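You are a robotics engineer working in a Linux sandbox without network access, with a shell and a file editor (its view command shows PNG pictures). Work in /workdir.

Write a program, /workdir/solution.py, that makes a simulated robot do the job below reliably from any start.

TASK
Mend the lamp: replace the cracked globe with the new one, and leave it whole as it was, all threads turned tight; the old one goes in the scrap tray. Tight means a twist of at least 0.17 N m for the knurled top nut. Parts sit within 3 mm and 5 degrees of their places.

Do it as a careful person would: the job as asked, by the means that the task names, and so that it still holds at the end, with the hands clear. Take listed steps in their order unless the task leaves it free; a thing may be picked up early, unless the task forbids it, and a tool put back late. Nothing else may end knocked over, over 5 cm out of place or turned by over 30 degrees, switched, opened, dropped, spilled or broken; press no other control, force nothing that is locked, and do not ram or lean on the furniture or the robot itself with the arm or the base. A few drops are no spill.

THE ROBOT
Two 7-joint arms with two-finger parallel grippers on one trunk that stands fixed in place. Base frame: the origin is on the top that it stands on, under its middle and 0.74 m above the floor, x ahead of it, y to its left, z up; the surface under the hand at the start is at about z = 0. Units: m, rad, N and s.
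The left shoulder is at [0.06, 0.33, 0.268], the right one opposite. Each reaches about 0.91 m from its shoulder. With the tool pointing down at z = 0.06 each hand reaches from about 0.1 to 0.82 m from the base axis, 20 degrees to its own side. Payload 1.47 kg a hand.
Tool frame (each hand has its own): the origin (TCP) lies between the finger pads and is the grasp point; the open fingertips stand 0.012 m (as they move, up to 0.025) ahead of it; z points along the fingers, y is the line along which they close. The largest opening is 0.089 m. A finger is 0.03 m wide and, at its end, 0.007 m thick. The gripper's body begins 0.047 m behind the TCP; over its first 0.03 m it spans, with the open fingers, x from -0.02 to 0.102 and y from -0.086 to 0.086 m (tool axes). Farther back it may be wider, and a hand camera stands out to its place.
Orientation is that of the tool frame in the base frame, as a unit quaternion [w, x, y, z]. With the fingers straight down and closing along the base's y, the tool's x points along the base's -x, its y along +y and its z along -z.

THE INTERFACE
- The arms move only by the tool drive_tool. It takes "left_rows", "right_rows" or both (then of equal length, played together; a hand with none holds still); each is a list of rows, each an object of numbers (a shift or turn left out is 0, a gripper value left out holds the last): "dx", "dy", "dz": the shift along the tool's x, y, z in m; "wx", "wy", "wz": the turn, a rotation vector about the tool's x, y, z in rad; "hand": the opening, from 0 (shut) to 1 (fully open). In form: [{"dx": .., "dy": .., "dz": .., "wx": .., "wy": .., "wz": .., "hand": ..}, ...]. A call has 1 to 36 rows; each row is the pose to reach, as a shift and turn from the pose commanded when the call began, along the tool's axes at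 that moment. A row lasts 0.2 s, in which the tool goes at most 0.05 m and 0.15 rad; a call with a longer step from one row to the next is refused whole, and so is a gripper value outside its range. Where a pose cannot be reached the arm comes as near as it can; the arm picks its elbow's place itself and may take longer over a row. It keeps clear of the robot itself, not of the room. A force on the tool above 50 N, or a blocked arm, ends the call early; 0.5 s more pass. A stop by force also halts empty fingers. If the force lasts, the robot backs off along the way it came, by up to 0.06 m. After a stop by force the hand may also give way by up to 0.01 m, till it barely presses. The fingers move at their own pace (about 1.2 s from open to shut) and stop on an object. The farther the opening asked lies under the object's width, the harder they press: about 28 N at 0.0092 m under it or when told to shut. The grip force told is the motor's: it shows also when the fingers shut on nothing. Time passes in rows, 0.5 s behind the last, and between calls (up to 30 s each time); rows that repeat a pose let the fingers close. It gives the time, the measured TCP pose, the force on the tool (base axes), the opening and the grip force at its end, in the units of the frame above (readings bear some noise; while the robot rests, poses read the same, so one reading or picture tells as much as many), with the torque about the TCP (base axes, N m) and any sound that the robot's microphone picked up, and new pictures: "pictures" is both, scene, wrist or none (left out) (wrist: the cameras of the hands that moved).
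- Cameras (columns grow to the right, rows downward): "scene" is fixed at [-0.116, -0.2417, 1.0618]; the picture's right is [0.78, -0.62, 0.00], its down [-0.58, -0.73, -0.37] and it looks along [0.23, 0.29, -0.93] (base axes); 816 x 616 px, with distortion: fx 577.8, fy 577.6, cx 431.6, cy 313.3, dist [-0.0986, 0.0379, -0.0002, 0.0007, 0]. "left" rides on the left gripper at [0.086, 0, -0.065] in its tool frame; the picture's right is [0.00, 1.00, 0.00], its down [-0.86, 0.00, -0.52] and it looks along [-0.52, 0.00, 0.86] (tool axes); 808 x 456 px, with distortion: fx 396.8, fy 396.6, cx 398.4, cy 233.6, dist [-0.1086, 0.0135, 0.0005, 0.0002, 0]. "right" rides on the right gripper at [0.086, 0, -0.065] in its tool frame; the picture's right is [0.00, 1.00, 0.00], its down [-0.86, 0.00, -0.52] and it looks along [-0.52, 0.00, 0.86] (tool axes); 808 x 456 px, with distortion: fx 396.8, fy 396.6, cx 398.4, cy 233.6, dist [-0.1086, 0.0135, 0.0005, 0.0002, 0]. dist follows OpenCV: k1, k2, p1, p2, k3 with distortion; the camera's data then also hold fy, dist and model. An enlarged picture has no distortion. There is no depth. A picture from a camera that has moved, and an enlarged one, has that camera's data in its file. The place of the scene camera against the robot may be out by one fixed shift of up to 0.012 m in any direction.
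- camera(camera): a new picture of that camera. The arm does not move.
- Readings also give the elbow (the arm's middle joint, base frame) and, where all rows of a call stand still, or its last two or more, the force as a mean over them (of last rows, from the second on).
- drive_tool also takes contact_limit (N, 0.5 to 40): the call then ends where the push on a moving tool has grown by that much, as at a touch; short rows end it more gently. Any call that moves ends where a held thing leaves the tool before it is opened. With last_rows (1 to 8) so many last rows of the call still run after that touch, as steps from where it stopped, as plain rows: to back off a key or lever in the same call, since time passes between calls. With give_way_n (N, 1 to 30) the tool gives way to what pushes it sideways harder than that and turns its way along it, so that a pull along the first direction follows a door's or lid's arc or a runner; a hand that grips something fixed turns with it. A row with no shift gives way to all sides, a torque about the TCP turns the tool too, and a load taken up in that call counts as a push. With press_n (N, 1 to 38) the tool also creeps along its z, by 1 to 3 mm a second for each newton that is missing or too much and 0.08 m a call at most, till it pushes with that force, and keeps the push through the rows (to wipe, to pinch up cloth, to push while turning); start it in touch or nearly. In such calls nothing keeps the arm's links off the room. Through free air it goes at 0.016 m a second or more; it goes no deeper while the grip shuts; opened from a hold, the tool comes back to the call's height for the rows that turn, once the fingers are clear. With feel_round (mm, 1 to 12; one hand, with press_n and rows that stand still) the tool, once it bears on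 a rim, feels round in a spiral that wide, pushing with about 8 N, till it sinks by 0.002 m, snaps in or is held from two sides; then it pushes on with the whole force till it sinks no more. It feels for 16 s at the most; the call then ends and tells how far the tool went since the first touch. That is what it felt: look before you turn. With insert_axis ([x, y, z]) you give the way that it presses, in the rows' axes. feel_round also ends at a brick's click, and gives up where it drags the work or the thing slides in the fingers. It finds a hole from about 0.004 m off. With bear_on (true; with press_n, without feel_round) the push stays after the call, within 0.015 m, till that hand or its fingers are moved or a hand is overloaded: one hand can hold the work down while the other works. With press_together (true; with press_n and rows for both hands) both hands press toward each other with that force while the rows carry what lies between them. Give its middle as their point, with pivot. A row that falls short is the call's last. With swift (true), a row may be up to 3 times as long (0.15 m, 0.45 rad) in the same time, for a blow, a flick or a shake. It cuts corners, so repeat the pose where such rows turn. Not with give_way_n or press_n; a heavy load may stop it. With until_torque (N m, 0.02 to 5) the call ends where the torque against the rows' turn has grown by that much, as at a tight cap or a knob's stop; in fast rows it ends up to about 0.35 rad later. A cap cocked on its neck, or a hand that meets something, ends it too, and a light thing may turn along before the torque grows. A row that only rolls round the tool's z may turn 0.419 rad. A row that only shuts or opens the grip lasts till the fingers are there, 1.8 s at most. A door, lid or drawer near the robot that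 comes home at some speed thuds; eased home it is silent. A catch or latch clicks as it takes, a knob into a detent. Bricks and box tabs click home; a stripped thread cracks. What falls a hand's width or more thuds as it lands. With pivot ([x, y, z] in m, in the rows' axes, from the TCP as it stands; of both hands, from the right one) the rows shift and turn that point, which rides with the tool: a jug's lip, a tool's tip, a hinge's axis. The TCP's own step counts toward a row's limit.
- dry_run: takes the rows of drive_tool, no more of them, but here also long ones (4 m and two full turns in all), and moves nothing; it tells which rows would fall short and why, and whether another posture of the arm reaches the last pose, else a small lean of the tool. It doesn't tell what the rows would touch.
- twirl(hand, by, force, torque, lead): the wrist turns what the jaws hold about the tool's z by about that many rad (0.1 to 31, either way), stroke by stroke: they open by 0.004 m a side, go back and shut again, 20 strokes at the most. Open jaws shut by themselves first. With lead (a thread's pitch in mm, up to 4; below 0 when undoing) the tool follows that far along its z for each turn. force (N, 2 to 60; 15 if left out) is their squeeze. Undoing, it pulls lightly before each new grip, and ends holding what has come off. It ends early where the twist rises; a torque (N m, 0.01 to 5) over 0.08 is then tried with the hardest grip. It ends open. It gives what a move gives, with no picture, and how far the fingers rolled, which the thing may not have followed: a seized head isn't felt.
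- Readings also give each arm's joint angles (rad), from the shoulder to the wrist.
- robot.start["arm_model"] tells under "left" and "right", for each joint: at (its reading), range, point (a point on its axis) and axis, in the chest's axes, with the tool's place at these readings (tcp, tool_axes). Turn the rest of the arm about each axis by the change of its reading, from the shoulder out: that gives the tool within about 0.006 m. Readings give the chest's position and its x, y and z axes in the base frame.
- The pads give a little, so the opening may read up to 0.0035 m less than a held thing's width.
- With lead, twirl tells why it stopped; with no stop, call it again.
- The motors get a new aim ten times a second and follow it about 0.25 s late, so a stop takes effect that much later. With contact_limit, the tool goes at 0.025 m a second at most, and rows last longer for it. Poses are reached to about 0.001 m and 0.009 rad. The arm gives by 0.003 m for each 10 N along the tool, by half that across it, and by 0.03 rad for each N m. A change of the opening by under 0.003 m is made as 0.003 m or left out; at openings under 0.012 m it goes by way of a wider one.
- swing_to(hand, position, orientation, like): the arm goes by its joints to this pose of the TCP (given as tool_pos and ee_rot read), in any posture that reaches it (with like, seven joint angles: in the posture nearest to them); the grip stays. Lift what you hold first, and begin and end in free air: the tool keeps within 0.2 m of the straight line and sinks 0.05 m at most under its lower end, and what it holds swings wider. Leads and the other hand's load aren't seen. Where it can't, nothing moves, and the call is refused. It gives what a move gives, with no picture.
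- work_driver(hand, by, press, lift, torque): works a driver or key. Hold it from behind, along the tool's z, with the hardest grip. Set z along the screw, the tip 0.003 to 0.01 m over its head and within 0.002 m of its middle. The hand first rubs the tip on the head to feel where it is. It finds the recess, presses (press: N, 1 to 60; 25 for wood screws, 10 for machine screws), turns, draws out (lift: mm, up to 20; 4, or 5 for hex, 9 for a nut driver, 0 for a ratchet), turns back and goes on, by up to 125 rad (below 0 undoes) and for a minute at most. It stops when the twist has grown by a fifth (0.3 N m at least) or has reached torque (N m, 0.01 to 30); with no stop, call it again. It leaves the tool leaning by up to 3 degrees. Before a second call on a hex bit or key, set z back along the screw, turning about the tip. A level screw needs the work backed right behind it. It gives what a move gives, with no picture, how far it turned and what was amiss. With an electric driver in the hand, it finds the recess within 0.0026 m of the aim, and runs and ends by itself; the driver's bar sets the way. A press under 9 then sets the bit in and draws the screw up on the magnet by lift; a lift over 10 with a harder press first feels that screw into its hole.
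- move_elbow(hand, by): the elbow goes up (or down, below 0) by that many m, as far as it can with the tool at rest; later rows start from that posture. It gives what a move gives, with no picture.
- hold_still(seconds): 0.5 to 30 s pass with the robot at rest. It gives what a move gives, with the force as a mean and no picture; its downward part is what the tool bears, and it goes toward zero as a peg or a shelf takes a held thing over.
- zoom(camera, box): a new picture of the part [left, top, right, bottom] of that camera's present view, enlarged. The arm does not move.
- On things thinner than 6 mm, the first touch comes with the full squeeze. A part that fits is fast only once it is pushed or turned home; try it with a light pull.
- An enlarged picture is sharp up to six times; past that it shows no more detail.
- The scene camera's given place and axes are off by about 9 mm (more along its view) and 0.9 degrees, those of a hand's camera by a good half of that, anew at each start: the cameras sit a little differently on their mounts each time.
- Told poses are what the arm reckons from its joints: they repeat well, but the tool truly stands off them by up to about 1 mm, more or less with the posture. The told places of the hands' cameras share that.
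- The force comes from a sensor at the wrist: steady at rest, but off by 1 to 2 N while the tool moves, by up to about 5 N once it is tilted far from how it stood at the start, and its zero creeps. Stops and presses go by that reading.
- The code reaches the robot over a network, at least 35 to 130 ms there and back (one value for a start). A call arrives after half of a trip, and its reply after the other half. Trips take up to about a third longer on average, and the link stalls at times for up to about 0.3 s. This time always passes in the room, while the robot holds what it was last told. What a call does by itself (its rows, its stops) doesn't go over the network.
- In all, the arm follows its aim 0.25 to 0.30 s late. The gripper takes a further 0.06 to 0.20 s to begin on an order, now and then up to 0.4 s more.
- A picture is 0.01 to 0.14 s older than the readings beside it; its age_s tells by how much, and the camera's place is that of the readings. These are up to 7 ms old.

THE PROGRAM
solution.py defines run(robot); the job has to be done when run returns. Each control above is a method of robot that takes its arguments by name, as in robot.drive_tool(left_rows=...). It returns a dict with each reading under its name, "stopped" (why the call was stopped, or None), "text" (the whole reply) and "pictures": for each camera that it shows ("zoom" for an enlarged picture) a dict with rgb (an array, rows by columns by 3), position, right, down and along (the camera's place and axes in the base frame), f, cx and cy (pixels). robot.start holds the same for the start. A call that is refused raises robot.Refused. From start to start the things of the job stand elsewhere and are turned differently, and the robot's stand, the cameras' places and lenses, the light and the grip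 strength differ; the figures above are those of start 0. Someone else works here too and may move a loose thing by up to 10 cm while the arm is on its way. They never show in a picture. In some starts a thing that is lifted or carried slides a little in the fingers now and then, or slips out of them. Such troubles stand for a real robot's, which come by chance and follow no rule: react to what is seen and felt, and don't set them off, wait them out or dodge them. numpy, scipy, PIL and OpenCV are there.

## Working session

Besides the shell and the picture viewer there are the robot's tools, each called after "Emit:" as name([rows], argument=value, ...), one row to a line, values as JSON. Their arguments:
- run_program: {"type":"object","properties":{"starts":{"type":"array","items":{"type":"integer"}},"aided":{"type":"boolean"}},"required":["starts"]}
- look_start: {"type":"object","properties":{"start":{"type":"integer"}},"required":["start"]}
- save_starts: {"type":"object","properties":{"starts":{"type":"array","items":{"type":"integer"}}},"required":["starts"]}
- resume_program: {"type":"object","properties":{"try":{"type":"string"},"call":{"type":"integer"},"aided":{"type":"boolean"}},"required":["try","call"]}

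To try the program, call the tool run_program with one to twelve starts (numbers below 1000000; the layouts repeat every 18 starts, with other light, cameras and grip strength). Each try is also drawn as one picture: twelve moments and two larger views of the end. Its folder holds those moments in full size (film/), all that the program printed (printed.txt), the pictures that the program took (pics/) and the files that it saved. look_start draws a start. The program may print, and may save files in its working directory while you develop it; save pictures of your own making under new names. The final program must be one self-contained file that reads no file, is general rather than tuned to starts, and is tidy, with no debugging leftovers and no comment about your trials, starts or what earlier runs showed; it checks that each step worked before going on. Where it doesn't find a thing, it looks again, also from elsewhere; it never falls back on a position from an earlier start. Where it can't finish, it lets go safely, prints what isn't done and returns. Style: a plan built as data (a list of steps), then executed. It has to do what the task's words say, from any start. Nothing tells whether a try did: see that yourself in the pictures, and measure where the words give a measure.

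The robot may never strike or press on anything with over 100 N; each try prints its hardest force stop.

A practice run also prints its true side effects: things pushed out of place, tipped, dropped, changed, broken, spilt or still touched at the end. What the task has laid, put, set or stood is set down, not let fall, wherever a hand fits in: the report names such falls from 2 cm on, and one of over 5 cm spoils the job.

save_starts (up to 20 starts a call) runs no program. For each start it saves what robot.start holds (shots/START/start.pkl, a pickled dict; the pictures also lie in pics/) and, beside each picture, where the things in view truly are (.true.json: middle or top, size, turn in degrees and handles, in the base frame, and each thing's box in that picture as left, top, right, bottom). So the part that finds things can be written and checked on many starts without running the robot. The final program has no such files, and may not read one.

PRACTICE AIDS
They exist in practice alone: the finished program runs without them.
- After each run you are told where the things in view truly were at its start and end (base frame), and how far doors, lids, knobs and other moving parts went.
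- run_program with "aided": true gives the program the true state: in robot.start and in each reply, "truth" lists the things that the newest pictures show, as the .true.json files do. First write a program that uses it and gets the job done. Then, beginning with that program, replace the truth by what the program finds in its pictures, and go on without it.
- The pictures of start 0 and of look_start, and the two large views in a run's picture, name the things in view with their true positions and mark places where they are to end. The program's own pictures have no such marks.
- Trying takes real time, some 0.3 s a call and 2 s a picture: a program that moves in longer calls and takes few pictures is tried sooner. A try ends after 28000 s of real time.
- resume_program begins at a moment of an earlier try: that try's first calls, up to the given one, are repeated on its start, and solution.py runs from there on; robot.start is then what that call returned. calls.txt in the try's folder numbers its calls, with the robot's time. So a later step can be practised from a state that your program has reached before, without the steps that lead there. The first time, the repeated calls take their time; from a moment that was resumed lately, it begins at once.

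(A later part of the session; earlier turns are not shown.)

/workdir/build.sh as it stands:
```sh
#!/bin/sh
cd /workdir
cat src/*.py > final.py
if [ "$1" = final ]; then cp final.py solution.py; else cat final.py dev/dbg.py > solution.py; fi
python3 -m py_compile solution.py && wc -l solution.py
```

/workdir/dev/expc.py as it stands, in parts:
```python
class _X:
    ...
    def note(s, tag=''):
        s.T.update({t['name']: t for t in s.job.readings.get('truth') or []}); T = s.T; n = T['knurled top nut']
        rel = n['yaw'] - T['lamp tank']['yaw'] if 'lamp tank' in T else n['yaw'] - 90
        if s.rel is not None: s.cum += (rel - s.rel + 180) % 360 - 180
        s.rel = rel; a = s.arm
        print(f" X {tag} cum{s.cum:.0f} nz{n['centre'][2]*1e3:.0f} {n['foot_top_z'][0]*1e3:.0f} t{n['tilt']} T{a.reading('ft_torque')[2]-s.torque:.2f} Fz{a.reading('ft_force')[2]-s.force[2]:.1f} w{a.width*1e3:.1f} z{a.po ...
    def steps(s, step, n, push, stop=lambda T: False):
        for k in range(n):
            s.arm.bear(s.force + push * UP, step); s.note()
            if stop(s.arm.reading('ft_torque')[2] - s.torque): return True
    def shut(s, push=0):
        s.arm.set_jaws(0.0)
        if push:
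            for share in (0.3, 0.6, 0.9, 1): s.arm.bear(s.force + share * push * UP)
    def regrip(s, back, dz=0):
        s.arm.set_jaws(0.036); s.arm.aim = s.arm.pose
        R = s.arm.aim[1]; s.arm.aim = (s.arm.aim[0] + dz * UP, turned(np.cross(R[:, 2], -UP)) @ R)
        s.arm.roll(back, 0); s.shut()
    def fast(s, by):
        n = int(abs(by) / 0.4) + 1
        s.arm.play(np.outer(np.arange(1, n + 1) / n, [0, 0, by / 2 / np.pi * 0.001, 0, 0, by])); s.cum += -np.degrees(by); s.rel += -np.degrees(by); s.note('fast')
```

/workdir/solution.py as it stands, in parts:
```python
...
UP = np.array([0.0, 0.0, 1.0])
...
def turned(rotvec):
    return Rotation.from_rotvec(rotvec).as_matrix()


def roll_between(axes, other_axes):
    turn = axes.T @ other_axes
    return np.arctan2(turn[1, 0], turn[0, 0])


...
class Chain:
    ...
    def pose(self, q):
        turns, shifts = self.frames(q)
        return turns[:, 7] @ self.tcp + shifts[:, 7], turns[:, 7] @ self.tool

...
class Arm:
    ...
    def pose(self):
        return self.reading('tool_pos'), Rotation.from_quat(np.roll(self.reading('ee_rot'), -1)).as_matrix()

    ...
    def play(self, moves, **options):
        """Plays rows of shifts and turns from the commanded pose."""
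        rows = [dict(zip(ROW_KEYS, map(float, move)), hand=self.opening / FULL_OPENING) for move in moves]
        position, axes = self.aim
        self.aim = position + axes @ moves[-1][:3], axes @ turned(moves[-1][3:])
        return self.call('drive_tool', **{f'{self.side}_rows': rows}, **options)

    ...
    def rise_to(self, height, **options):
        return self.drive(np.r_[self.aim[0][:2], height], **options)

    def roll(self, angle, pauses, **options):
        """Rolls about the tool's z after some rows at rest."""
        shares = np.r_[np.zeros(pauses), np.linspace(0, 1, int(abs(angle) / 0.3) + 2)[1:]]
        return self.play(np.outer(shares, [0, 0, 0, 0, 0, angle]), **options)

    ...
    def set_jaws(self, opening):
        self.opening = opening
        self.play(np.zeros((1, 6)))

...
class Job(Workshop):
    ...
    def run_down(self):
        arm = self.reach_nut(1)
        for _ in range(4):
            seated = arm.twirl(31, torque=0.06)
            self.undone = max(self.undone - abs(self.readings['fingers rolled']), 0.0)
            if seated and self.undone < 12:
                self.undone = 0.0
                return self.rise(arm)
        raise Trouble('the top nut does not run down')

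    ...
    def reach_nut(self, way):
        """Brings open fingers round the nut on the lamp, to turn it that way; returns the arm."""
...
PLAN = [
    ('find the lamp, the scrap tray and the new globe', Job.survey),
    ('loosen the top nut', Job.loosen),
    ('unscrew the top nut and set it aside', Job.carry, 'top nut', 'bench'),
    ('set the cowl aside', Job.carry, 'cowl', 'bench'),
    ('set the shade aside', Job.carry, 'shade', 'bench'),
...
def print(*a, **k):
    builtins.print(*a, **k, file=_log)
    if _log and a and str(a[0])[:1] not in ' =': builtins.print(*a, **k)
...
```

```bash
cd /workdir; cat > dev/exp6.py <<'E'
def exp(job):
    job.readings.update(job.robot.start); arm = job.arms[0]; arm.aim = arm.pose; arm.opening = 0.0
    x = _X(job, arm); x.force = np.array([0, 0, 0.0]); x.cum = 2243
    arm.rise_to(0.243, step=0.001, contact_limit=1.5); x.note('touch')
    x.steps(0, 2, 1.5)
    x.fast(3.14)
    dz = lambda: 0.2201 - (2243 - x.cum) / 360e3 + 0.0278 - arm.pose[0][2]
    while x.cum > 400: x.regrip(-3.14, dz()); x.fast(3.14)
    for k in range(3):
        x.regrip(-3.14, dz())
        if x.steps(0.1963, 16, 0, lambda T: T > 0.05): break
    x.steps(0, 3, 11)
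    x.steps(0.08, 30, 11, lambda T: T > 0.3)
    x.steps(-0.08, 14, 11)
PLAN[1:] = [('exp', exp)]
E
./build.sh; cat dev/expc.py dev/exp6.py >> solution.py
```

```text
1577 solution.py
```

Emit:
resume_program(try="027_start45", call=140, aided=true)

```text
start 45: the program ran to its end; ended at 313 s after 97 calls; force stops 0; side effects: lamp cowl is still touched; lamp nut is still touched; picture: runs/029_start45/film.png
truly, at the start (base frame, m): new globe middle [0.391, 0.502, 0.04], turned 16.0 degrees; lamp shade middle [0.42, 0.3, 0.179], turned 90.0 degrees; vent cowl middle [0.42, 0.3, 0.207], turned 90.0 degrees; knurled top nut middle [0.42, 0.3, 0.224], turned 90.0 degrees; cracked globe middle [0.42, 0.3, 0.134], turned 90.0 degrees; scrap tray top [0.47, 0.04, 0.004], turned 128.0 degrees; lamp leaflet middle [0.218, 0.022, 0.133], turned 96.0 degrees
truly, at the end (base frame, m): new globe middle [0.391, 0.502, 0.04], turned 16.0 degrees; lamp shade middle [0.422, 0.303, 0.179], turned 100.0 degrees; vent cowl middle [0.422, 0.303, 0.207], turned 50.0 degrees; knurled top nut middle [0.421, 0.304, 0.224], turned -89.0 degrees; cracked globe middle [0.421, 0.303, 0.134], turned -122.0 degrees; scrap tray top [0.47, 0.04, 0.004], turned 128.0 degrees; lamp tank middle [0.421, 0.304, 0.112], turned 2.0 degrees; scrap tray middle [0.47, 0.04, 0.02], turned 128.0 degrees; lamp leaflet middle [0.218, 0.022, 0.133], turned 96.0 degrees
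The lamp is mended.
real 276 cpu 1 sim 313.0 pics 7 MB 110
```

```bash
cd /workdir; grep " X " runs/029_start45/log.txt | cut -c4-100 | paste - - | cut -c1-200; tail -5 runs/029_start45/log.txt | cut -c1-200
```

```text
begin cum0 nz234 224 t0 T0.00 Fz0.0 w23.2 z249.5 cowl120	touch cum2243 nz230 220 t0 T0.01 Fz0.6 w23.2 z245.0 cowl120
 cum2243 nz230 220 t0 T0.01 Fz0.3 w23.2 z245.0 cowl120	 cum2243 nz230 220 t0 T0.01 Fz2.1 w23.2 z245.2 cowl120
fast cum2062 nz229 220 t0 T0.03 Fz2.4 w23.2 z244.8 cowl120	fast cum1882 nz229 219 t0 T0.02 Fz0.0 w23.2 z242.9 cowl120
fast cum1702 nz228 219 t0 T0.03 Fz-0.3 w23.2 z242.3 cowl120	fast cum1522 nz228 218 t0 T0.02 Fz0.7 w23.2 z242.5 cowl119
fast cum1342 nz227 218 t0 T0.02 Fz0.3 w23.2 z242.1 cowl119	fast cum1163 nz227 217 t0 T0.04 Fz0.0 w23.2 z241.6 cowl119
fast cum985 nz226 217 t0 T0.02 Fz0.1 w23.2 z240.2 cowl116	fast cum810 nz226 216 t0 T0.00 Fz1.3 w23.2 z240.8 cowl111
fast cum646 nz225 216 t0 T0.03 Fz1.0 w23.2 z239.6 cowl96	fast cum504 nz225 215 t0 T0.16 Fz2.6 w23.2 z238.7 cowl-65
fast cum365 nz224 215 t0 T0.15 Fz0.0 w23.2 z238.7 cowl145	 cum356 nz224 215 t0 T0.04 Fz0.2 w23.2 z239.0 cowl139
 cum347 nz224 215 t0 T0.03 Fz-0.6 w23.2 z239.0 cowl131	 cum340 nz224 215 t0 T0.07 Fz-0.3 w23.2 z239.0 cowl122
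 cum340 nz224 215 t0 T0.01 Fz7.9 w23.2 z238.9 cowl122	 cum340 nz224 215 t0 T0.02 Fz10.6 w23.2 z238.9 cowl122
 cum340 nz224 215 t0 T0.03 Fz10.6 w23.2 z238.9 cowl122	 cum336 nz224 215 t0 T0.08 Fz10.9 w23.2 z238.9 cowl118
 cum331 nz224 215 t0 T0.11 Fz10.3 w23.2 z238.9 cowl115	 cum326 nz224 215 t0 T0.09 Fz10.3 w23.2 z238.9 cowl110
 cum322 nz224 215 t0 T0.09 Fz12.4 w23.2 z238.9 cowl107	 cum317 nz224 215 t0 T0.11 Fz10.0 w23.2 z238.9 cowl102
 cum312 nz224 215 t0 T0.10 Fz10.2 w23.2 z238.9 cowl98	 cum308 nz224 215 t0 T0.11 Fz12.1 w23.2 z238.7 cowl94
 cum304 nz224 215 t0 T0.11 Fz10.2 w23.2 z238.7 cowl90	 cum299 nz224 215 t0 T0.11 Fz12.0 w23.2 z238.7 cowl86
 cum295 nz224 215 t0 T0.13 Fz10.5 w23.2 z238.7 cowl82	 cum291 nz224 215 t0 T0.10 Fz9.4 w23.2 z238.7 cowl78
 cum286 nz224 215 t0 T0.14 Fz13.0 w23.2 z238.7 cowl74	 cum282 nz224 215 t0 T0.04 Fz7.0 w23.2 z238.8 cowl70
 cum277 nz224 215 t0 T0.08 Fz14.5 w23.2 z238.7 cowl68	 cum273 nz224 215 t0 T0.05 Fz6.1 w23.2 z239.0 cowl65
 cum268 nz224 215 t0 T0.11 Fz15.6 w23.2 z238.9 cowl61	 cum264 nz224 215 t0 T0.07 Fz9.9 w23.2 z238.7 cowl58
 cum259 nz224 215 t0 T0.12 Fz10.7 w23.2 z238.6 cowl54	 cum254 nz224 215 t0 T0.11 Fz11.3 w23.2 z238.7 cowl51
 cum250 nz224 215 t0 T0.12 Fz11.2 w23.2 z238.7 cowl47	 cum245 nz224 215 t0 T0.12 Fz11.0 w23.2 z238.7 cowl43
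 cum241 nz224 215 t0 T0.13 Fz12.1 w23.2 z238.7 cowl39	 cum236 nz224 215 t0 T0.12 Fz8.9 w23.2 z238.8 cowl36
 cum231 nz224 214 t0 T0.13 Fz13.6 w23.2 z238.8 cowl32	 cum227 nz224 214 t0 T0.09 Fz9.4 w23.2 z238.8 cowl29
 cum222 nz224 214 t0 T0.16 Fz13.0 w23.2 z238.8 cowl25	 cum219 nz224 214 t0 T0.13 Fz9.4 w23.2 z238.8 cowl22
 cum214 nz224 214 t0 T0.06 Fz9.4 w23.2 z238.9 cowl18	 cum209 nz224 214 t0 T0.11 Fz13.8 w23.2 z238.9 cowl15
 cum205 nz224 214 t0 T0.10 Fz9.0 w23.2 z238.9 cowl11	 cum209 nz224 214 t0 T-0.10 Fz12.3 w23.2 z238.9 cowl13
 cum214 nz224 214 t0 T-0.07 Fz15.8 w23.2 z238.9 cowl16	 cum218 nz224 214 t0 T-0.06 Fz9.7 w23.2 z238.9 cowl18
 cum223 nz224 214 t0 T-0.15 Fz10.3 w23.2 z238.9 cowl20	 cum227 nz224 214 t0 T-0.10 Fz9.2 w23.2 z238.7 cowl22
 cum232 nz224 214 t0 T-0.07 Fz10.5 w23.2 z238.8 cowl25	 cum237 nz224 215 t0 T-0.08 Fz12.8 w23.2 z239.0 cowl27
 cum241 nz224 215 t0 T-0.08 Fz11.1 w23.2 z239.0 cowl31	 cum246 nz224 215 t0 T-0.06 Fz10.3 w23.2 z238.8 cowl34
 cum250 nz224 215 t0 T-0.08 Fz11.3 w23.2 z238.8 cowl36	 cum255 nz224 215 t0 T-0.06 Fz9.5 w23.2 z238.8 cowl39
 cum259 nz224 215 t0 T-0.07 Fz12.3 w23.2 z239.0 cowl43	 cum264 nz224 215 t0 T-0.07 Fz10.9 w23.2 z239.0 cowl47
 cum269 nz224 215 t0 T-0.04 Fz9.3 w23.2 z239.0 cowl50	
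 X  cum264 nz224 215 t0 T-0.07 Fz10.9 w23.2 z239.0 cowl47
  #104 t313 l rows1 wz-0.08  p[416.6 305.4 239.0] e[2.1 -0.7 3.3] r[-2 -12 -4] w23.2/27 F[0.7 -0.7 9.3] T-0.06 q[0.29 -0.41 -0.20 2.40 -0.08 1.13 -0.23]
 X  cum269 nz224 215 t0 T-0.04 Fz9.3 w23.2 z239.0 cowl50
The lamp is mended.
real 276 cpu 1 sim 313.0 pics 7 MB 110
```

```bash
cd /workdir; python3 - <<'E'
s=open('dev/expc.py').read()
a=s.index("    def regrip"); b=s.index("    def fast")
s=s[:a]+'''    def regrip(s, back, z=None):
        s.arm.set_jaws(0.036); a = s.arm
        a.roll(back, 0)
        for k in range(2):
            p, R = a.pose; a.aim = a.pose
            a.play([np.r_[(np.array([0, 0, z - p[2]])) @ R, Rotation.from_matrix(R.T @ turned(np.cross(R[:, 2], -UP)) @ R).as_rotvec()]])
            if abs(a.pose[0][2] - z) < 0.0005: break
        s.shut()
'''+s[b:]
open('dev/expc.py','w').write(s)
s=open('dev/exp6.py').read()
s=s.replace(" + 0.0278 - arm.pose[0][2]"," + 0.0278").replace("range(3):","range(4):")
open('dev/exp6.py','w').write(s)
E
./build.sh; cat dev/expc.py dev/exp6.py >> solution.py
```

```text
1577 solution.py
```

Emit:
resume_program(try="027_start45", call=140, aided=true)

```text
start 45: the program ran to its end; ended at 323 s after 103 calls; force stops 0; side effects: lamp nut is still touched; picture: runs/030_start45/film.png
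truly, at the start (base frame, m): new globe middle [0.391, 0.502, 0.04], turned 16.0 degrees; lamp shade middle [0.42, 0.3, 0.179], turned 90.0 degrees; vent cowl middle [0.42, 0.3, 0.207], turned 90.0 degrees; knurled top nut middle [0.42, 0.3, 0.224], turned 90.0 degrees; cracked globe middle [0.42, 0.3, 0.134], turned 90.0 degrees; scrap tray top [0.47, 0.04, 0.004], turned 128.0 degrees; lamp leaflet middle [0.218, 0.022, 0.133], turned 96.0 degrees
truly, at the end (base frame, m): new globe middle [0.391, 0.502, 0.04], turned 16.0 degrees; lamp shade middle [0.419, 0.302, 0.179], turned 106.0 degrees; vent cowl middle [0.419, 0.302, 0.207], turned 108.0 degrees; knurled top nut middle [0.419, 0.302, 0.224], turned -128.0 degrees; cracked globe middle [0.419, 0.302, 0.134], turned 106.0 degrees; scrap tray top [0.47, 0.04, 0.004], turned 128.0 degrees; lamp tank middle [0.419, 0.302, 0.112], turned 104.0 degrees; scrap tray middle [0.47, 0.04, 0.02], turned 128.0 degrees; lamp leaflet middle [0.218, 0.022, 0.133], turned 96.0 degrees
The lamp is mended.
real 248 cpu 1 sim 323.0 pics 7 MB 111
```

```bash
cd /workdir; grep " X " runs/030_start45/log.txt | cut -c4-100 | paste - - | cut -c1-200; tail -5 runs/030_start45/log.txt | cut -c1-200
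```

```text
begin cum0 nz234 224 t0 T0.00 Fz0.0 w23.2 z249.5 cowl120	touch cum2243 nz230 220 t0 T0.01 Fz0.6 w23.2 z245.0 cowl120
 cum2243 nz230 220 t0 T0.01 Fz0.3 w23.2 z245.0 cowl120	 cum2243 nz230 220 t0 T0.01 Fz2.1 w23.2 z245.2 cowl120
fast cum2062 nz229 220 t0 T0.03 Fz2.4 w23.2 z244.8 cowl120	fast cum1882 nz229 219 t0 T0.03 Fz3.0 w23.2 z247.3 cowl120
fast cum1702 nz228 219 t0 T0.04 Fz-0.1 w23.2 z246.5 cowl120	fast cum1522 nz228 218 t0 T0.03 Fz3.2 w23.2 z246.6 cowl120
fast cum1342 nz227 218 t0 T0.05 Fz0.7 w23.2 z245.3 cowl119	fast cum1163 nz227 217 t0 T0.04 Fz2.4 w23.2 z245.2 cowl119
fast cum984 nz226 217 t0 T0.04 Fz-0.2 w23.2 z243.8 cowl118	fast cum810 nz226 217 t1 T0.03 Fz0.5 w23.2 z244.3 cowl112
fast cum634 nz225 216 t0 T0.05 Fz2.5 w23.2 z244.3 cowl108	fast cum454 nz225 215 t0 T0.03 Fz0.3 w23.2 z243.0 cowl108
fast cum274 nz224 215 t0 T0.03 Fz0.6 w23.2 z243.2 cowl108	 cum263 nz224 215 t0 T0.01 Fz-0.3 w23.2 z242.6 cowl108
 cum252 nz224 215 t0 T0.03 Fz-0.5 w23.2 z242.6 cowl108	 cum241 nz224 215 t0 T0.03 Fz-0.5 w23.2 z242.5 cowl108
 cum229 nz224 214 t0 T0.02 Fz2.3 w23.2 z242.5 cowl108	 cum218 nz224 214 t0 T0.00 Fz-0.3 w23.2 z242.5 cowl108
 cum207 nz224 214 t0 T0.01 Fz-0.4 w23.2 z242.4 cowl108	 cum195 nz224 214 t0 T0.02 Fz-0.4 w23.2 z242.4 cowl108
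 cum184 nz224 214 t0 T0.03 Fz-0.2 w23.2 z242.4 cowl108	 cum173 nz224 214 t0 T0.02 Fz-0.5 w23.2 z242.4 cowl108
 cum162 nz224 214 t0 T0.01 Fz-0.5 w23.2 z242.3 cowl108	 cum151 nz224 214 t0 T0.01 Fz-0.5 w23.2 z242.3 cowl108
 cum139 nz224 214 t0 T0.04 Fz-0.5 w23.2 z242.3 cowl108	 cum128 nz224 214 t0 T0.04 Fz2.3 w23.2 z242.2 cowl108
 cum117 nz224 214 t0 T0.00 Fz-2.8 w23.2 z242.2 cowl108	 cum106 nz224 214 t0 T0.01 Fz-0.4 w23.2 z242.2 cowl108
 cum94 nz224 214 t0 T0.02 Fz-0.3 w23.2 z242.1 cowl108	 cum83 nz224 214 t0 T0.11 Fz0.2 w23.2 z242.1 cowl108
 cum83 nz224 214 t0 T0.07 Fz8.2 w23.2 z242.1 cowl108	 cum83 nz224 214 t0 T0.08 Fz8.9 w23.2 z242.1 cowl108
 cum83 nz224 214 t0 T0.07 Fz10.9 w23.2 z242.1 cowl108	 cum79 nz224 214 t0 T0.18 Fz11.0 w23.2 z242.0 cowl108
 cum75 nz224 214 t0 T0.24 Fz10.6 w23.2 z242.0 cowl108	 cum70 nz224 214 t0 T0.25 Fz10.7 w23.2 z241.9 cowl108
 cum66 nz224 214 t0 T0.36 Fz9.5 w23.2 z241.9 cowl108	 cum68 nz224 214 t0 T-0.25 Fz12.0 w23.2 z241.7 cowl108
 cum72 nz224 214 t0 T-0.24 Fz9.4 w23.2 z241.4 cowl108	 cum77 nz224 214 t0 T-0.19 Fz11.3 w23.2 z241.4 cowl108
 cum81 nz224 214 t0 T-0.15 Fz11.4 w23.2 z241.4 cowl108	 cum86 nz224 214 t0 T-0.11 Fz12.6 w23.2 z241.3 cowl108
 cum91 nz224 214 t0 T-0.04 Fz9.8 w23.2 z241.3 cowl108	 cum96 nz224 214 t0 T-0.02 Fz12.3 w23.2 z241.3 cowl108
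 cum100 nz224 214 t0 T-0.03 Fz9.6 w23.2 z241.3 cowl108	 cum105 nz224 214 t0 T-0.02 Fz12.4 w23.2 z241.3 cowl108
 cum110 nz224 214 t0 T-0.01 Fz10.9 w23.2 z241.3 cowl108	 cum114 nz224 214 t0 T-0.02 Fz9.0 w23.2 z241.3 cowl108
 cum119 nz224 214 t0 T-0.02 Fz11.6 w23.2 z241.2 cowl108	 cum124 nz224 214 t0 T-0.02 Fz12.7 w23.2 z241.2 cowl108
 cum128 nz224 214 t0 T0.00 Fz9.9 w23.2 z241.2 cowl108	
 X  cum124 nz224 214 t0 T-0.02 Fz12.7 w23.2 z241.2 cowl108
  #110 t323 l rows1 wz-0.08  p[418.3 301.7 241.2] e[2.9 -0.4 7.0] r[-1 -11 -5] w23.2/28 F[1.5 0.1 9.9] T-0.02 q[-0.12 -0.40 0.18 2.39 0.08 1.13 2.11]
 X  cum128 nz224 214 t0 T0.00 Fz9.9 w23.2 z241.2 cowl108
The lamp is mended.
real 248 cpu 1 sim 323.0 pics 7 MB 111
```

```bash
cd /workdir; cat > dev/exp7.py <<'E'
def exp(job):
    job.readings.update(job.robot.start); arm = job.arms[0]; arm.aim = arm.pose; arm.opening = 0.0
    x = _X(job, arm); x.force = np.array([0, 0, 0.0]); x.cum = 0; R0 = arm.pose[1]
    def after(by): x.cum += -np.degrees(by); x.rel += -np.degrees(by); x.note('rolled')
    def v1(): arm.roll(3.2, 2, press_n=4, until_torque=0.08); after(3.2)
    def v2():
        arm.roll(0, 8, press_n=6); x.note('pressed'); arm.rise_to(arm.pose[0][2] + 0.002); x.note('up'); arm.rise_to(0.243, step=0.001, contact_limit=1.5); x.note('touch'); x.fast(3.2)
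    def v3(): arm.rise_to(arm.pose[0][2] + 0.0006); x.note('up'); x.fast(3.2)
    def v4(): x.steps(0, 3, 9); x.fast(3.2)
    def v5(): arm.roll(3.2, 2, press_n=1, until_torque=0.08); after(3.2)
    for v in (v1, v2, v3, v4, v5):
        print(' X ====', v.__name__); x.cum = 0
        arm.rise_to(0.243, step=0.001, contact_limit=1.5); x.note('touch')
        v(); x.steps(0, 2, 0); x.steps(0.3, 4, 0)
        z = arm.pose[0][2]
        x.steps(-0.2, 26, -1.5, lambda T: arm.pose[0][2] > z + 0.0022)
        arm.rise_to(0.2495); arm.roll(roll_between(arm.aim[1], R0), 0); x.note('back')
PLAN[1:] = [('exp', exp)]
E
./build.sh; cat dev/expc.py dev/exp7.py >> solution.py
```

```text
1577 solution.py
```

Emit:
resume_program(try="027_start45", call=140, aided=true)

```text
start 45: the program ran to its end; ended at 338 s after 165 calls; force stops 0; side effects: lamp nut is still touched; picture: runs/031_start45/film.png
truly, at the start (base frame, m): new globe middle [0.391, 0.502, 0.04], turned 16.0 degrees; lamp shade middle [0.42, 0.3, 0.179], turned 90.0 degrees; vent cowl middle [0.42, 0.3, 0.207], turned 90.0 degrees; knurled top nut middle [0.42, 0.3, 0.224], turned 90.0 degrees; cracked globe middle [0.42, 0.3, 0.134], turned 90.0 degrees; scrap tray top [0.47, 0.04, 0.004], turned 128.0 degrees; lamp leaflet middle [0.218, 0.022, 0.133], turned 96.0 degrees
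truly, at the end (base frame, m): new globe middle [0.391, 0.502, 0.04], turned 16.0 degrees; lamp shade middle [0.419, 0.301, 0.179], turned 121.0 degrees; vent cowl middle [0.419, 0.301, 0.207], turned 122.0 degrees; knurled top nut middle [0.419, 0.3, 0.233], turned -161.0 degrees; cracked globe middle [0.419, 0.301, 0.134], turned 121.0 degrees; scrap tray top [0.47, 0.04, 0.004], turned 128.0 degrees; lamp tank middle [0.419, 0.3, 0.112], turned 118.0 degrees; scrap tray middle [0.47, 0.04, 0.02], turned 128.0 degrees; lamp leaflet middle [0.218, 0.022, 0.133], turned 96.0 degrees
The lamp is mended.
real 309 cpu 1 sim 337.5 pics 7 MB 110
```

```bash
cd /workdir; grep " X " runs/031_start45/log.txt | cut -c4-100 | sed 's/ cowl.*//; s/ t0//; s/ w23.2//' | paste - - - - | cut -c1-220; tail -5 runs/031_start45/log.txt | cut -c1-200
```

```text
begin cum0 nz234 224 T0.00 Fz0.0 z249.5	==== v1	touch cum0 nz230 220 T0.01 Fz0.6 z245.0	rolled cum-184 nz229 220 T0.02 Fz2.7 z244.5
 cum-184 nz229 220 T-0.02 Fz0.2 z244.5	 cum-184 nz229 220 T-0.03 Fz0.2 z244.5	 cum-201 nz229 220 T0.02 Fz-0.3 z244.5	 cum-218 nz229 219 T-0.01 Fz-0.5 z244.5
 cum-235 nz229 219 T0.00 Fz-0.4 z244.4	 cum-253 nz229 219 T0.04 Fz-0.1 z244.4	 cum-241 nz229 219 T0.00 Fz-2.4 z244.4	 cum-230 nz229 219 T0.01 Fz-0.4 z244.4
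 cum-218 nz229 219 T0.00 Fz-2.8 z244.5	 cum-207 nz229 220 T0.03 Fz-0.7 z244.5	 cum-195 nz229 220 T-0.01 Fz-0.5 z244.5	 cum-184 nz229 220 T0.01 Fz-2.3 z244.6
 cum-173 nz229 220 T0.00 Fz-2.7 z244.6	 cum-161 nz229 220 T0.02 Fz-0.5 z244.6	 cum-150 nz229 220 T-0.01 Fz-0.3 z244.6	 cum-138 nz229 220 T-0.01 Fz-2.5 z244.7
 cum-127 nz229 220 T0.01 Fz-0.6 z244.7	 cum-115 nz229 220 T0.01 Fz-2.7 z244.7	 cum-104 nz229 220 T0.02 Fz-0.5 z244.8	 cum-92 nz229 220 T0.02 Fz-2.4 z244.8
 cum-81 nz229 220 T0.01 Fz-0.8 z244.8	 cum-69 nz229 220 T0.01 Fz0.0 z244.9	 cum-58 nz229 220 T-0.02 Fz-2.6 z244.9	 cum-47 nz229 220 T0.01 Fz-2.7 z244.9
 cum-35 nz229 220 T0.01 Fz-0.3 z245.0	 cum-24 nz230 220 T0.01 Fz-2.4 z245.0	 cum-12 nz230 220 T0.01 Fz-0.7 z245.0	 cum-1 nz230 220 T0.02 Fz-0.3 z245.0
 cum11 nz231 221 T0.03 Fz-0.8 z246.5	 cum22 nz231 222 T0.01 Fz-1.0 z246.6	 cum34 nz231 222 T0.01 Fz-0.8 z246.9	back cum-1 nz234 225 T0.02 Fz-0.9 z249.9
==== v2	touch cum0 nz232 222 T0.02 Fz-0.7 z247.5	pressed cum0 nz230 220 T0.02 Fz5.6 z245.0	up cum0 nz230 220 T0.02 Fz-4.3 z245.0
touch cum0 nz230 220 T0.01 Fz-0.2 z245.0	fast cum-183 nz229 220 T0.01 Fz-0.1 z244.7	 cum-183 nz229 220 T-0.01 Fz-0.3 z244.7	 cum-183 nz229 220 T-0.01 Fz-0.2 z244.7
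 cum-200 nz229 220 T0.04 Fz-0.5 z244.6	 cum-217 nz229 220 T0.03 Fz2.0 z244.6	 cum-234 nz229 220 T0.00 Fz0.1 z244.5	 cum-252 nz229 220 T0.02 Fz-0.2 z244.5
 cum-240 nz229 220 T0.00 Fz-2.6 z244.5	 cum-229 nz229 220 T0.01 Fz-2.9 z244.5	 cum-217 nz229 220 T0.01 Fz-0.6 z244.6	 cum-206 nz229 220 T0.01 Fz0.1 z244.6
 cum-194 nz229 220 T0.01 Fz-2.5 z244.6	 cum-183 nz229 220 T-0.01 Fz-0.6 z244.7	 cum-171 nz229 220 T0.00 Fz-2.5 z244.7	 cum-160 nz229 220 T0.02 Fz-0.5 z244.7
 cum-148 nz229 220 T0.01 Fz-2.3 z244.8	 cum-137 nz229 220 T0.02 Fz-0.5 z244.8	 cum-125 nz229 220 T0.00 Fz-2.7 z244.8	 cum-114 nz229 220 T0.00 Fz-0.7 z244.9
 cum-103 nz229 220 T0.01 Fz0.1 z244.9	 cum-91 nz229 220 T0.00 Fz-2.4 z244.9	 cum-80 nz229 220 T0.03 Fz-2.5 z245.0	 cum-68 nz230 220 T0.03 Fz-0.4 z245.0
 cum-57 nz230 221 T0.01 Fz-0.6 z245.8	 cum-46 nz230 221 T0.01 Fz-1.0 z245.7	 cum-34 nz231 221 T0.01 Fz-0.7 z246.1	 cum-22 nz231 222 T0.01 Fz-1.1 z246.8
back cum0 nz236 226 T0.03 Fz-1.0 z251.2	==== v3	touch cum0 nz231 222 T0.01 Fz-1.1 z246.9	up cum0 nz232 223 T0.02 Fz-1.0 z247.7
fast cum-183 nz232 223 T0.02 Fz-0.5 z247.5	 cum-183 nz232 223 T0.02 Fz-0.7 z247.5	 cum-183 nz232 222 T0.02 Fz-0.7 z247.2	 cum-200 nz231 222 T0.02 Fz-0.7 z246.6
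 cum-217 nz231 221 T0.00 Fz-0.7 z246.3	 cum-235 nz230 220 T0.00 Fz-1.8 z245.3	 cum-252 nz229 220 T0.01 Fz-0.9 z245.2	 cum-240 nz230 220 T0.00 Fz0.0 z245.3
 cum-229 nz230 220 T0.00 Fz-3.2 z245.3	 cum-217 nz230 220 T0.02 Fz-0.7 z245.6	 cum-206 nz230 220 T0.02 Fz-0.7 z245.5	 cum-194 nz230 221 T0.03 Fz-0.7 z245.8
 cum-183 nz231 221 T0.01 Fz-1.2 z246.6	 cum-172 nz230 221 T0.01 Fz-0.9 z246.1	 cum-160 nz231 222 T0.01 Fz-0.9 z246.7	 cum-149 nz232 222 T0.01 Fz-1.0 z247.4
 cum-137 nz232 222 T0.01 Fz-0.9 z247.3	 cum-126 nz232 223 T0.01 Fz-1.2 z248.0	back cum0 nz234 225 T0.01 Fz-0.9 z250.0	==== v4
touch cum0 nz230 220 T0.03 Fz0.2 z245.1	 cum0 nz230 220 T0.00 Fz6.0 z245.1	 cum0 nz230 220 T0.00 Fz7.8 z245.1	 cum0 nz230 220 T0.01 Fz8.8 z245.1
fast cum-183 nz229 220 T0.03 Fz9.6 z244.5	 cum-183 nz229 220 T0.02 Fz1.5 z244.5	 cum-183 nz229 220 T0.00 Fz0.4 z244.5	 cum-200 nz229 219 T0.04 Fz-0.3 z244.5
 cum-217 nz229 219 T0.02 Fz-0.5 z244.4	 cum-234 nz229 219 T0.00 Fz-0.6 z244.4	 cum-252 nz229 219 T0.04 Fz-0.3 z244.3	 cum-240 nz229 219 T0.02 Fz-0.2 z244.4
 cum-229 nz229 219 T0.02 Fz-2.5 z244.4	 cum-217 nz229 219 T0.00 Fz-0.7 z244.4	 cum-206 nz229 219 T0.02 Fz-2.8 z244.5	 cum-194 nz229 220 T0.01 Fz-0.6 z244.5
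 cum-183 nz229 220 T0.01 Fz-0.5 z244.5	 cum-171 nz229 220 T-0.02 Fz-2.5 z244.5	 cum-160 nz229 220 T0.01 Fz-0.8 z244.6	 cum-148 nz229 220 T-0.02 Fz-2.5 z244.6
 cum-137 nz229 220 T0.01 Fz-0.5 z244.6	 cum-126 nz229 220 T-0.02 Fz-0.5 z244.7	 cum-114 nz229 220 T0.02 Fz-2.7 z244.7	 cum-103 nz229 220 T0.01 Fz-0.6 z244.7
 cum-91 nz229 220 T-0.02 Fz-2.6 z244.8	 cum-80 nz229 220 T-0.02 Fz-0.8 z244.9	 cum-68 nz229 220 T-0.02 Fz-0.5 z244.8	 cum-57 nz229 220 T0.02 Fz-2.8 z244.9
 cum-45 nz229 220 T-0.01 Fz-1.0 z244.9	 cum-34 nz229 220 T-0.01 Fz-0.4 z244.9	 cum-22 nz230 220 T0.02 Fz-1.6 z245.0	 cum-13 nz230 220 T-0.01 Fz-3.4 z245.0
 cum-1 nz230 220 T0.00 Fz-1.1 z244.8	 cum10 nz230 220 T0.01 Fz-0.7 z244.8	 cum22 nz230 220 T0.01 Fz-0.2 z244.8	 cum33 nz231 221 T0.01 Fz-1.2 z246.2
 cum44 nz230 221 T0.01 Fz-1.1 z245.8	back cum-1 nz234 224 T0.01 Fz-0.9 z249.3	==== v5	touch cum0 nz230 220 T0.02 Fz0.1 z244.8
rolled cum-184 nz229 220 T0.00 Fz-0.4 z244.3	 cum-184 nz229 220 T-0.01 Fz1.9 z244.3	 cum-184 nz229 220 T-0.01 Fz0.1 z244.3	 cum-201 nz229 219 T0.00 Fz-0.2 z244.3
 cum-218 nz229 219 T0.04 Fz-0.2 z244.4	 cum-235 nz229 219 T0.00 Fz-0.1 z244.4	 cum-253 nz229 219 T0.01 Fz-0.2 z244.3	 cum-241 nz229 219 T-0.01 Fz-2.6 z244.4
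 cum-229 nz229 219 T0.00 Fz-0.3 z244.4	 cum-218 nz229 219 T0.00 Fz-2.3 z244.4	 cum-207 nz229 219 T0.00 Fz-0.6 z244.4	 cum-195 nz229 220 T-0.01 Fz-2.9 z244.5
 cum-183 nz229 220 T0.02 Fz-0.6 z244.6	 cum-172 nz229 220 T-0.01 Fz-0.1 z244.5	 cum-161 nz229 220 T0.02 Fz-2.8 z244.6	 cum-149 nz229 220 T-0.01 Fz-1.0 z244.6
 cum-138 nz229 220 T0.01 Fz-2.6 z244.6	 cum-126 nz229 220 T0.01 Fz-0.6 z244.7	 cum-115 nz229 220 T0.01 Fz-0.4 z244.7	 cum-103 nz229 220 T-0.01 Fz-2.8 z244.7
 cum-92 nz229 220 T0.03 Fz-0.4 z244.8	 cum-81 nz229 220 T0.00 Fz-2.6 z244.8	 cum-69 nz229 220 T0.00 Fz-0.7 z244.8	 cum-58 nz229 220 T0.00 Fz-2.5 z244.7
 cum-46 nz229 220 T-0.01 Fz-0.3 z244.7	 cum-35 nz229 220 T-0.01 Fz-2.9 z244.7	 cum-23 nz229 220 T0.01 Fz-0.9 z244.8	 cum-12 nz230 220 T0.02 Fz-0.2 z244.8
 cum0 nz230 220 T0.01 Fz-2.9 z244.8	 cum11 nz230 220 T0.01 Fz-0.6 z244.8	 cum22 nz230 220 T0.01 Fz-0.1 z244.8	 cum34 nz231 221 T0.01 Fz-1.0 z246.4
 cum45 nz230 221 T0.01 Fz-0.8 z246.0	back cum0 nz233 224 T0.01 Fz-0.8 z248.4		
  #171 t336 l rows1 wz0.00  p[419.0 300.6 248.8] e[0.2 0.9 -0.7] r[-2 -2 -2] w23.2/28 F[-0.5 -0.4 -0.7] T-0.01 q[-0.28 -0.41 0.32 2.36 0.13 1.18 2.26] <nut [419 300 233] y-116 t0>
  #172 t338 l rows3 wz0.80  p[419.2 299.9 248.4] e[0.4 0.2 -1.1] r[-4 -4 6] w23.2/28 F[-0.3 -0.2 -0.8] T-0.01 q[-0.15 -0.39 0.20 2.36 0.09 1.17 1.51]
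 X back cum0 nz233 224 t0 T0.01 Fz-0.8 w23.2 z248.4 cowl122
The lamp is mended.
real 309 cpu 1 sim 337.5 pics 7 MB 110
```

```bash
cd /workdir; cat > dev/exp8.py <<'E'
def exp(job):
    arm = job.reach_nut(1); x = _X(job, arm); x.cum = 2243 - 183
    print('  ', [(t['name'], t.get('centre'), t.get('foot_top_z'), t.get('tilt')) for t in job.readings['truth']])
    z = lambda: 0.2201 - (2243 - x.cum) / 360e3 + 0.0278
    x.shut(); x.steps(0.1963, 16, 0)
    while x.cum > 400: x.regrip(-3.14, z()); x.fast(3.14)
    for k in range(4):
        x.regrip(-3.14, z())
        if x.steps(0.1963, 16, 0, lambda T: T > 0.06): break
    x.steps(0, 3, 11)
    x.steps(0.08, 30, 11, lambda T: T > 0.3)
    x.steps(-0.08, 14, 11)
    print('  ', [(t['name'], t.get('centre'), t.get('foot_top_z'), t.get('tilt')) for t in job.readings['truth']])
PLAN[10:] = [('exp', exp)]
E
./build.sh; cat dev/expc.py dev/exp8.py >> solution.py; ls runs/024_start45/state_10_* | sed 's#^#/workdir/#' > dev/resume.txt
```

```text
1577 solution.py
```

Emit:
resume_program(try="024_start45", call=161, aided=true)

```text
start 45: the program ran to its end; ended at 601 s after 122 calls; force stops 0; side effects: lamp nut is still touched; picture: runs/032_start45/film.png
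truly, at the start (base frame, m): new globe middle [0.391, 0.502, 0.04], turned 16.0 degrees; lamp shade middle [0.42, 0.3, 0.179], turned 90.0 degrees; vent cowl middle [0.42, 0.3, 0.207], turned 90.0 degrees; knurled top nut middle [0.42, 0.3, 0.224], turned 90.0 degrees; cracked globe middle [0.42, 0.3, 0.134], turned 90.0 degrees; scrap tray top [0.47, 0.04, 0.004], turned 128.0 degrees; lamp leaflet middle [0.218, 0.022, 0.133], turned 96.0 degrees
truly, at the end (base frame, m): new globe middle [0.419, 0.301, 0.134], turned -18.0 degrees; lamp shade middle [0.418, 0.301, 0.179], turned 88.0 degrees; vent cowl middle [0.418, 0.301, 0.207], turned -70.0 degrees; knurled top nut middle [0.418, 0.302, 0.224], turned 50.0 degrees; cracked globe middle [0.469, 0.042, 0.044], turned -31.0 degrees; scrap tray top [0.47, 0.04, 0.004], turned 128.0 degrees; lamp tank middle [0.418, 0.302, 0.112], turned 89.0 degrees; scrap tray middle [0.47, 0.04, 0.02], turned 128.0 degrees; lamp leaflet middle [0.223, 0.024, 0.133], turned 95.0 degrees
The lamp is mended.
real 270 cpu 2 sim 600.8 pics 36 MB 188
```

```bash
cd /workdir; grep " X " runs/032_start45/log.txt | cut -c4-100 | sed 's/ t0//; s/ w23.2//' | paste - - - | cut -c1-220; grep "lamp shade" runs/032_start45/log.txt
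```

```text
begin cum0 nz229 220 T0.00 Fz0.0 w44.4 z247.3 cowl-69	 cum2049 nz229 220 T0.02 Fz0.2 w24.8 z247.2 cowl-69	 cum2037 nz229 220 T0.04 Fz-0.1 w24.8 z247.2 cowl-69
 cum2026 nz229 219 T0.03 Fz0.2 w24.8 z247.2 cowl-69	 cum2015 nz229 219 T-0.02 Fz-0.4 w24.8 z247.1 cowl-69	 cum2003 nz229 220 T0.00 Fz-0.8 w24.8 z247.2 cowl-69
 cum1992 nz229 219 T0.03 Fz-0.2 w24.8 z247.1 cowl-69	 cum1981 nz229 219 T0.00 Fz-0.3 w24.8 z247.1 cowl-69	 cum1970 nz229 219 T0.00 Fz-0.2 w24.8 z247.0 cowl-69
 cum1959 nz229 219 T0.01 Fz-0.3 w24.8 z247.0 cowl-69	 cum1947 nz229 219 T0.00 Fz-0.4 w24.8 z247.0 cowl-69	 cum1936 nz229 219 T0.02 Fz-0.1 w24.8 z246.9 cowl-69
 cum1926 nz229 219 T-0.01 Fz-0.3 w24.8 z246.9 cowl-69	 cum1915 nz229 219 T0.02 Fz-0.3 w24.8 z246.9 cowl-69	 cum1903 nz229 219 T-0.03 Fz0.2 w24.8 z246.8 cowl-69
 cum1892 nz229 219 T0.01 Fz-0.4 w24.8 z246.8 cowl-69	 cum1881 nz229 219 T-0.01 Fz2.1 w24.8 z246.8 cowl-69	fast cum1701 nz228 219 T0.00 Fz0.0 w24.8 z247.0 cowl-69
fast cum1522 nz228 218 T-0.01 Fz-0.5 w24.8 z246.0 cowl-69	fast cum1342 nz227 218 T0.03 Fz1.2 w24.8 z245.9 cowl-69	fast cum1162 nz227 217 T-0.01 Fz-0.4 w24.4 z245.1 cowl-69
fast cum984 nz226 217 T-0.03 Fz-0.2 w24.4 z244.4 cowl-69	fast cum804 nz226 216 T0.02 Fz0.0 w24.4 z244.4 cowl-69	fast cum625 nz225 216 T0.02 Fz1.0 w24.4 z243.1 cowl-69
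fast cum445 nz225 215 T0.02 Fz0.9 w24.4 z243.1 cowl-70	fast cum267 nz224 215 T0.00 Fz-0.2 w24.4 z242.0 cowl-70	 cum255 nz224 215 T-0.02 Fz-0.4 w24.4 z242.3 cowl-70
 cum244 nz224 215 T-0.01 Fz-0.4 w24.4 z242.3 cowl-70	 cum233 nz224 215 T0.00 Fz-0.1 w24.4 z242.2 cowl-70	 cum222 nz224 214 T0.03 Fz-0.6 w24.4 z242.2 cowl-70
 cum211 nz224 214 T-0.01 Fz1.9 w24.0 z242.2 cowl-70	 cum200 nz224 214 T0.00 Fz-0.1 w24.0 z242.1 cowl-70	 cum189 nz224 214 T-0.02 Fz-0.1 w24.0 z242.1 cowl-70
 cum177 nz224 214 T0.01 Fz-0.4 w24.0 z242.1 cowl-70	 cum167 nz224 214 T0.01 Fz-0.6 w24.0 z242.0 cowl-70	 cum156 nz224 214 T-0.02 Fz0.0 w24.0 z242.0 cowl-70
 cum145 nz224 214 T0.03 Fz-0.2 w24.0 z242.0 cowl-70	 cum134 nz224 214 T-0.01 Fz-0.1 w24.0 z241.9 cowl-70	 cum123 nz224 214 T0.00 Fz-0.3 w24.0 z241.9 cowl-70
 cum117 nz224 214 T-0.03 Fz-0.1 z241.9 cowl-70	 cum106 nz224 214 T0.00 Fz-0.1 z241.9 cowl-70	 cum95 nz224 214 T-0.02 Fz0.3 z241.8 cowl-70
 cum84 nz224 214 T-0.01 Fz-0.1 z241.9 cowl-70	 cum72 nz224 214 T0.01 Fz-0.2 z241.8 cowl-70	 cum61 nz224 214 T0.00 Fz0.0 z241.8 cowl-70
 cum50 nz224 214 T0.01 Fz-0.2 z241.8 cowl-70	 cum39 nz223 214 T0.03 Fz0.0 z241.7 cowl-70	 cum28 nz223 214 T0.10 Fz-0.4 z241.7 cowl-70
 cum28 nz223 214 T0.04 Fz7.6 z241.7 cowl-70	 cum28 nz223 214 T0.00 Fz11.3 z241.7 cowl-70	 cum28 nz223 214 T0.03 Fz11.5 z241.7 cowl-70
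 cum24 nz223 214 T0.14 Fz11.2 z241.6 cowl-70	 cum19 nz223 214 T0.18 Fz11.7 z241.6 cowl-70	 cum16 nz223 214 T0.22 Fz8.7 z241.6 cowl-70
 cum12 nz223 214 T0.24 Fz11.6 z241.5 cowl-70	 cum8 nz223 214 T0.29 Fz11.8 z241.5 cowl-70	 cum4 nz223 214 T0.33 Fz10.8 z241.4 cowl-71
 cum4 nz223 214 T-0.30 Fz9.5 z240.9 cowl-71	 cum9 nz223 214 T-0.28 Fz11.1 z240.8 cowl-71	 cum13 nz223 214 T-0.19 Fz10.6 z240.8 cowl-71
 cum18 nz223 214 T-0.18 Fz11.6 z240.8 cowl-70	 cum22 nz223 214 T-0.11 Fz11.6 z240.8 cowl-70	 cum27 nz223 214 T-0.12 Fz10.0 z240.8 cowl-70
 cum32 nz223 214 T-0.10 Fz10.2 z240.8 cowl-70	 cum36 nz223 214 T-0.10 Fz11.6 z240.8 cowl-70	 cum41 nz223 214 T-0.10 Fz10.1 z240.8 cowl-70
 cum46 nz223 214 T-0.07 Fz10.7 z240.8 cowl-70	 cum50 nz223 214 T-0.05 Fz13.2 z240.7 cowl-70	 cum55 nz224 214 T-0.05 Fz9.7 z240.8 cowl-70
 cum60 nz224 214 T-0.03 Fz10.5 z240.8 cowl-70	 cum64 nz224 214 T-0.03 Fz11.1 z240.7 cowl-70	
   [('new globe', [0.419, 0.301, 0.134], [0.094, 0.174], 0), ('lamp shade', [0.419, 0.3, 0.179], [0.157, 0.2], 0), ('vent cowl', [0.418, 0.301, 0.207], [0.2, 0.214], 0), ('knurled top nut', [0.419, 0.301, 0.229], [0.22, 0.239], 0), ('cracked globe', [0.469, 0.042, 0.044], [0.004, 0.084], 0), ('scrap tray', None, None, None), ('lamp tank', [0.419, 0.301, 0.112], [0.0, 0.224], 0), ('scrap tray', [0.47, 0.04, 0.02], [0.0, 0.04], 0), ('lamp leaflet', [0.223, 0.024, 0.133], [0.0, 0.265], 0)]
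   [('new globe', [0.419, 0.301, 0.134], [0.094, 0.174], 0), ('lamp shade', [0.418, 0.301, 0.179], [0.157, 0.2], 0), ('vent cowl', [0.418, 0.301, 0.207], [0.2, 0.214], 0), ('knurled top nut', [0.418, 0.302, 0.224], [0.214, 0.233], 0), ('cracked globe', [0.469, 0.042, 0.044], [0.004, 0.084], 0), ('scrap tray', None, None, None), ('lamp tank', [0.418, 0.302, 0.112], [0.0, 0.224], 0), ('scrap tray', [0.47, 0.04, 0.02], [0.0, 0.04], 0), ('lamp leaflet', [0.223, 0.024, 0.133], [0.0, 0.265], 0)]
```

```bash
cd /workdir; sed -i "s/ cowl{T\['vent cowl'\]\['yaw'\]:.0f}/ cowl{T['vent cowl']['yaw']:.0f} sh{T['lamp shade']['centre'][2]*1e3:.0f} tank{T['lamp tank']['yaw']:.0f}/" dev/expc.py; cat > dev/exp9.py <<'E'
def flats(x):
    arm = x.arm; widths = []
    for k in range(3):
        arm.set_jaws(0.0); widths.append(arm.width); arm.set_jaws(0.034)
        if k < 2: arm.roll(np.pi / 12, 0)
    phase = np.angle(-np.dot(widths, np.exp(2j * np.pi * np.arange(3) / 3))) % (2 * np.pi) / 8
    arm.roll(phase - np.pi / 6, 0); print(' X flats', np.round(np.array(widths) * 1e3, 1), round(phase, 2))
def exp(job):
    arm = job.reach_nut(1); x = _X(job, arm); x.cum = 44
    flats(x)
    x.shut(11); x.steps(-0.06, 6, 11); x.steps(0.06, 24, 11, lambda T: T > 0.3); x.steps(-0.06, 12, 11); x.steps(0.06, 24, 11, lambda T: T > 0.28)
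    x.steps(0, 2, 0); print(' X light'); x.steps(0, 1, 5); x.steps(-0.06, 12, 5); x.steps(0, 2, 0);  x.steps(0.06, 12, 0, lambda T: T > 0.13); x.steps(0, 2, 11); x.steps(0.06, 24, 11, lambda T: T > 0.28)
    x.steps(0, 2, 0); arm.set_jaws(0.0245); arm.aim = arm.pose; print(' X on cowl'); x.steps(0, 5, 11); x.shut(); x.steps(-0.06, 10, 11); x.steps(0.06, 24, 11, lambda T: T > 0.3)
PLAN[11:] = [('exp', exp)]
E
./build.sh; cat dev/expc.py dev/exp9.py >> solution.py; ls runs/024_start45/state_11_* | sed 's#^#/workdir/#' > dev/resume.txt
```

```text
1577 solution.py
```

Emit:
resume_program(try="024_start45", call=170, aided=true)

```text
start 45: the program ran to its end; ended at 730 s after 137 calls; force stops 0; side effects: lamp cowl is still touched; lamp nut is still touched; picture: runs/033_start45/film.png
truly, at the start (base frame, m): new globe middle [0.391, 0.502, 0.04], turned 16.0 degrees; lamp shade middle [0.42, 0.3, 0.179], turned 90.0 degrees; vent cowl middle [0.42, 0.3, 0.207], turned 90.0 degrees; knurled top nut middle [0.42, 0.3, 0.224], turned 90.0 degrees; cracked globe middle [0.42, 0.3, 0.134], turned 90.0 degrees; scrap tray top [0.47, 0.04, 0.004], turned 128.0 degrees; lamp leaflet middle [0.218, 0.022, 0.133], turned 96.0 degrees
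truly, at the end (base frame, m): new globe middle [0.407, 0.301, 0.134], turned -51.0 degrees; lamp shade middle [0.406, 0.301, 0.178], turned 55.0 degrees; vent cowl middle [0.406, 0.301, 0.207], turned -103.0 degrees; knurled top nut middle [0.407, 0.302, 0.223], turned -59.0 degrees; cracked globe middle [0.469, 0.042, 0.044], turned -31.0 degrees; scrap tray top [0.47, 0.04, 0.004], turned 128.0 degrees; lamp tank middle [0.407, 0.302, 0.112], turned 56.0 degrees; scrap tray middle [0.47, 0.04, 0.02], turned 128.0 degrees; lamp leaflet middle [0.223, 0.024, 0.133], turned 95.0 degrees
The lamp is mended.
real 293 cpu 1 sim 729.6 pics 38 MB 188
```

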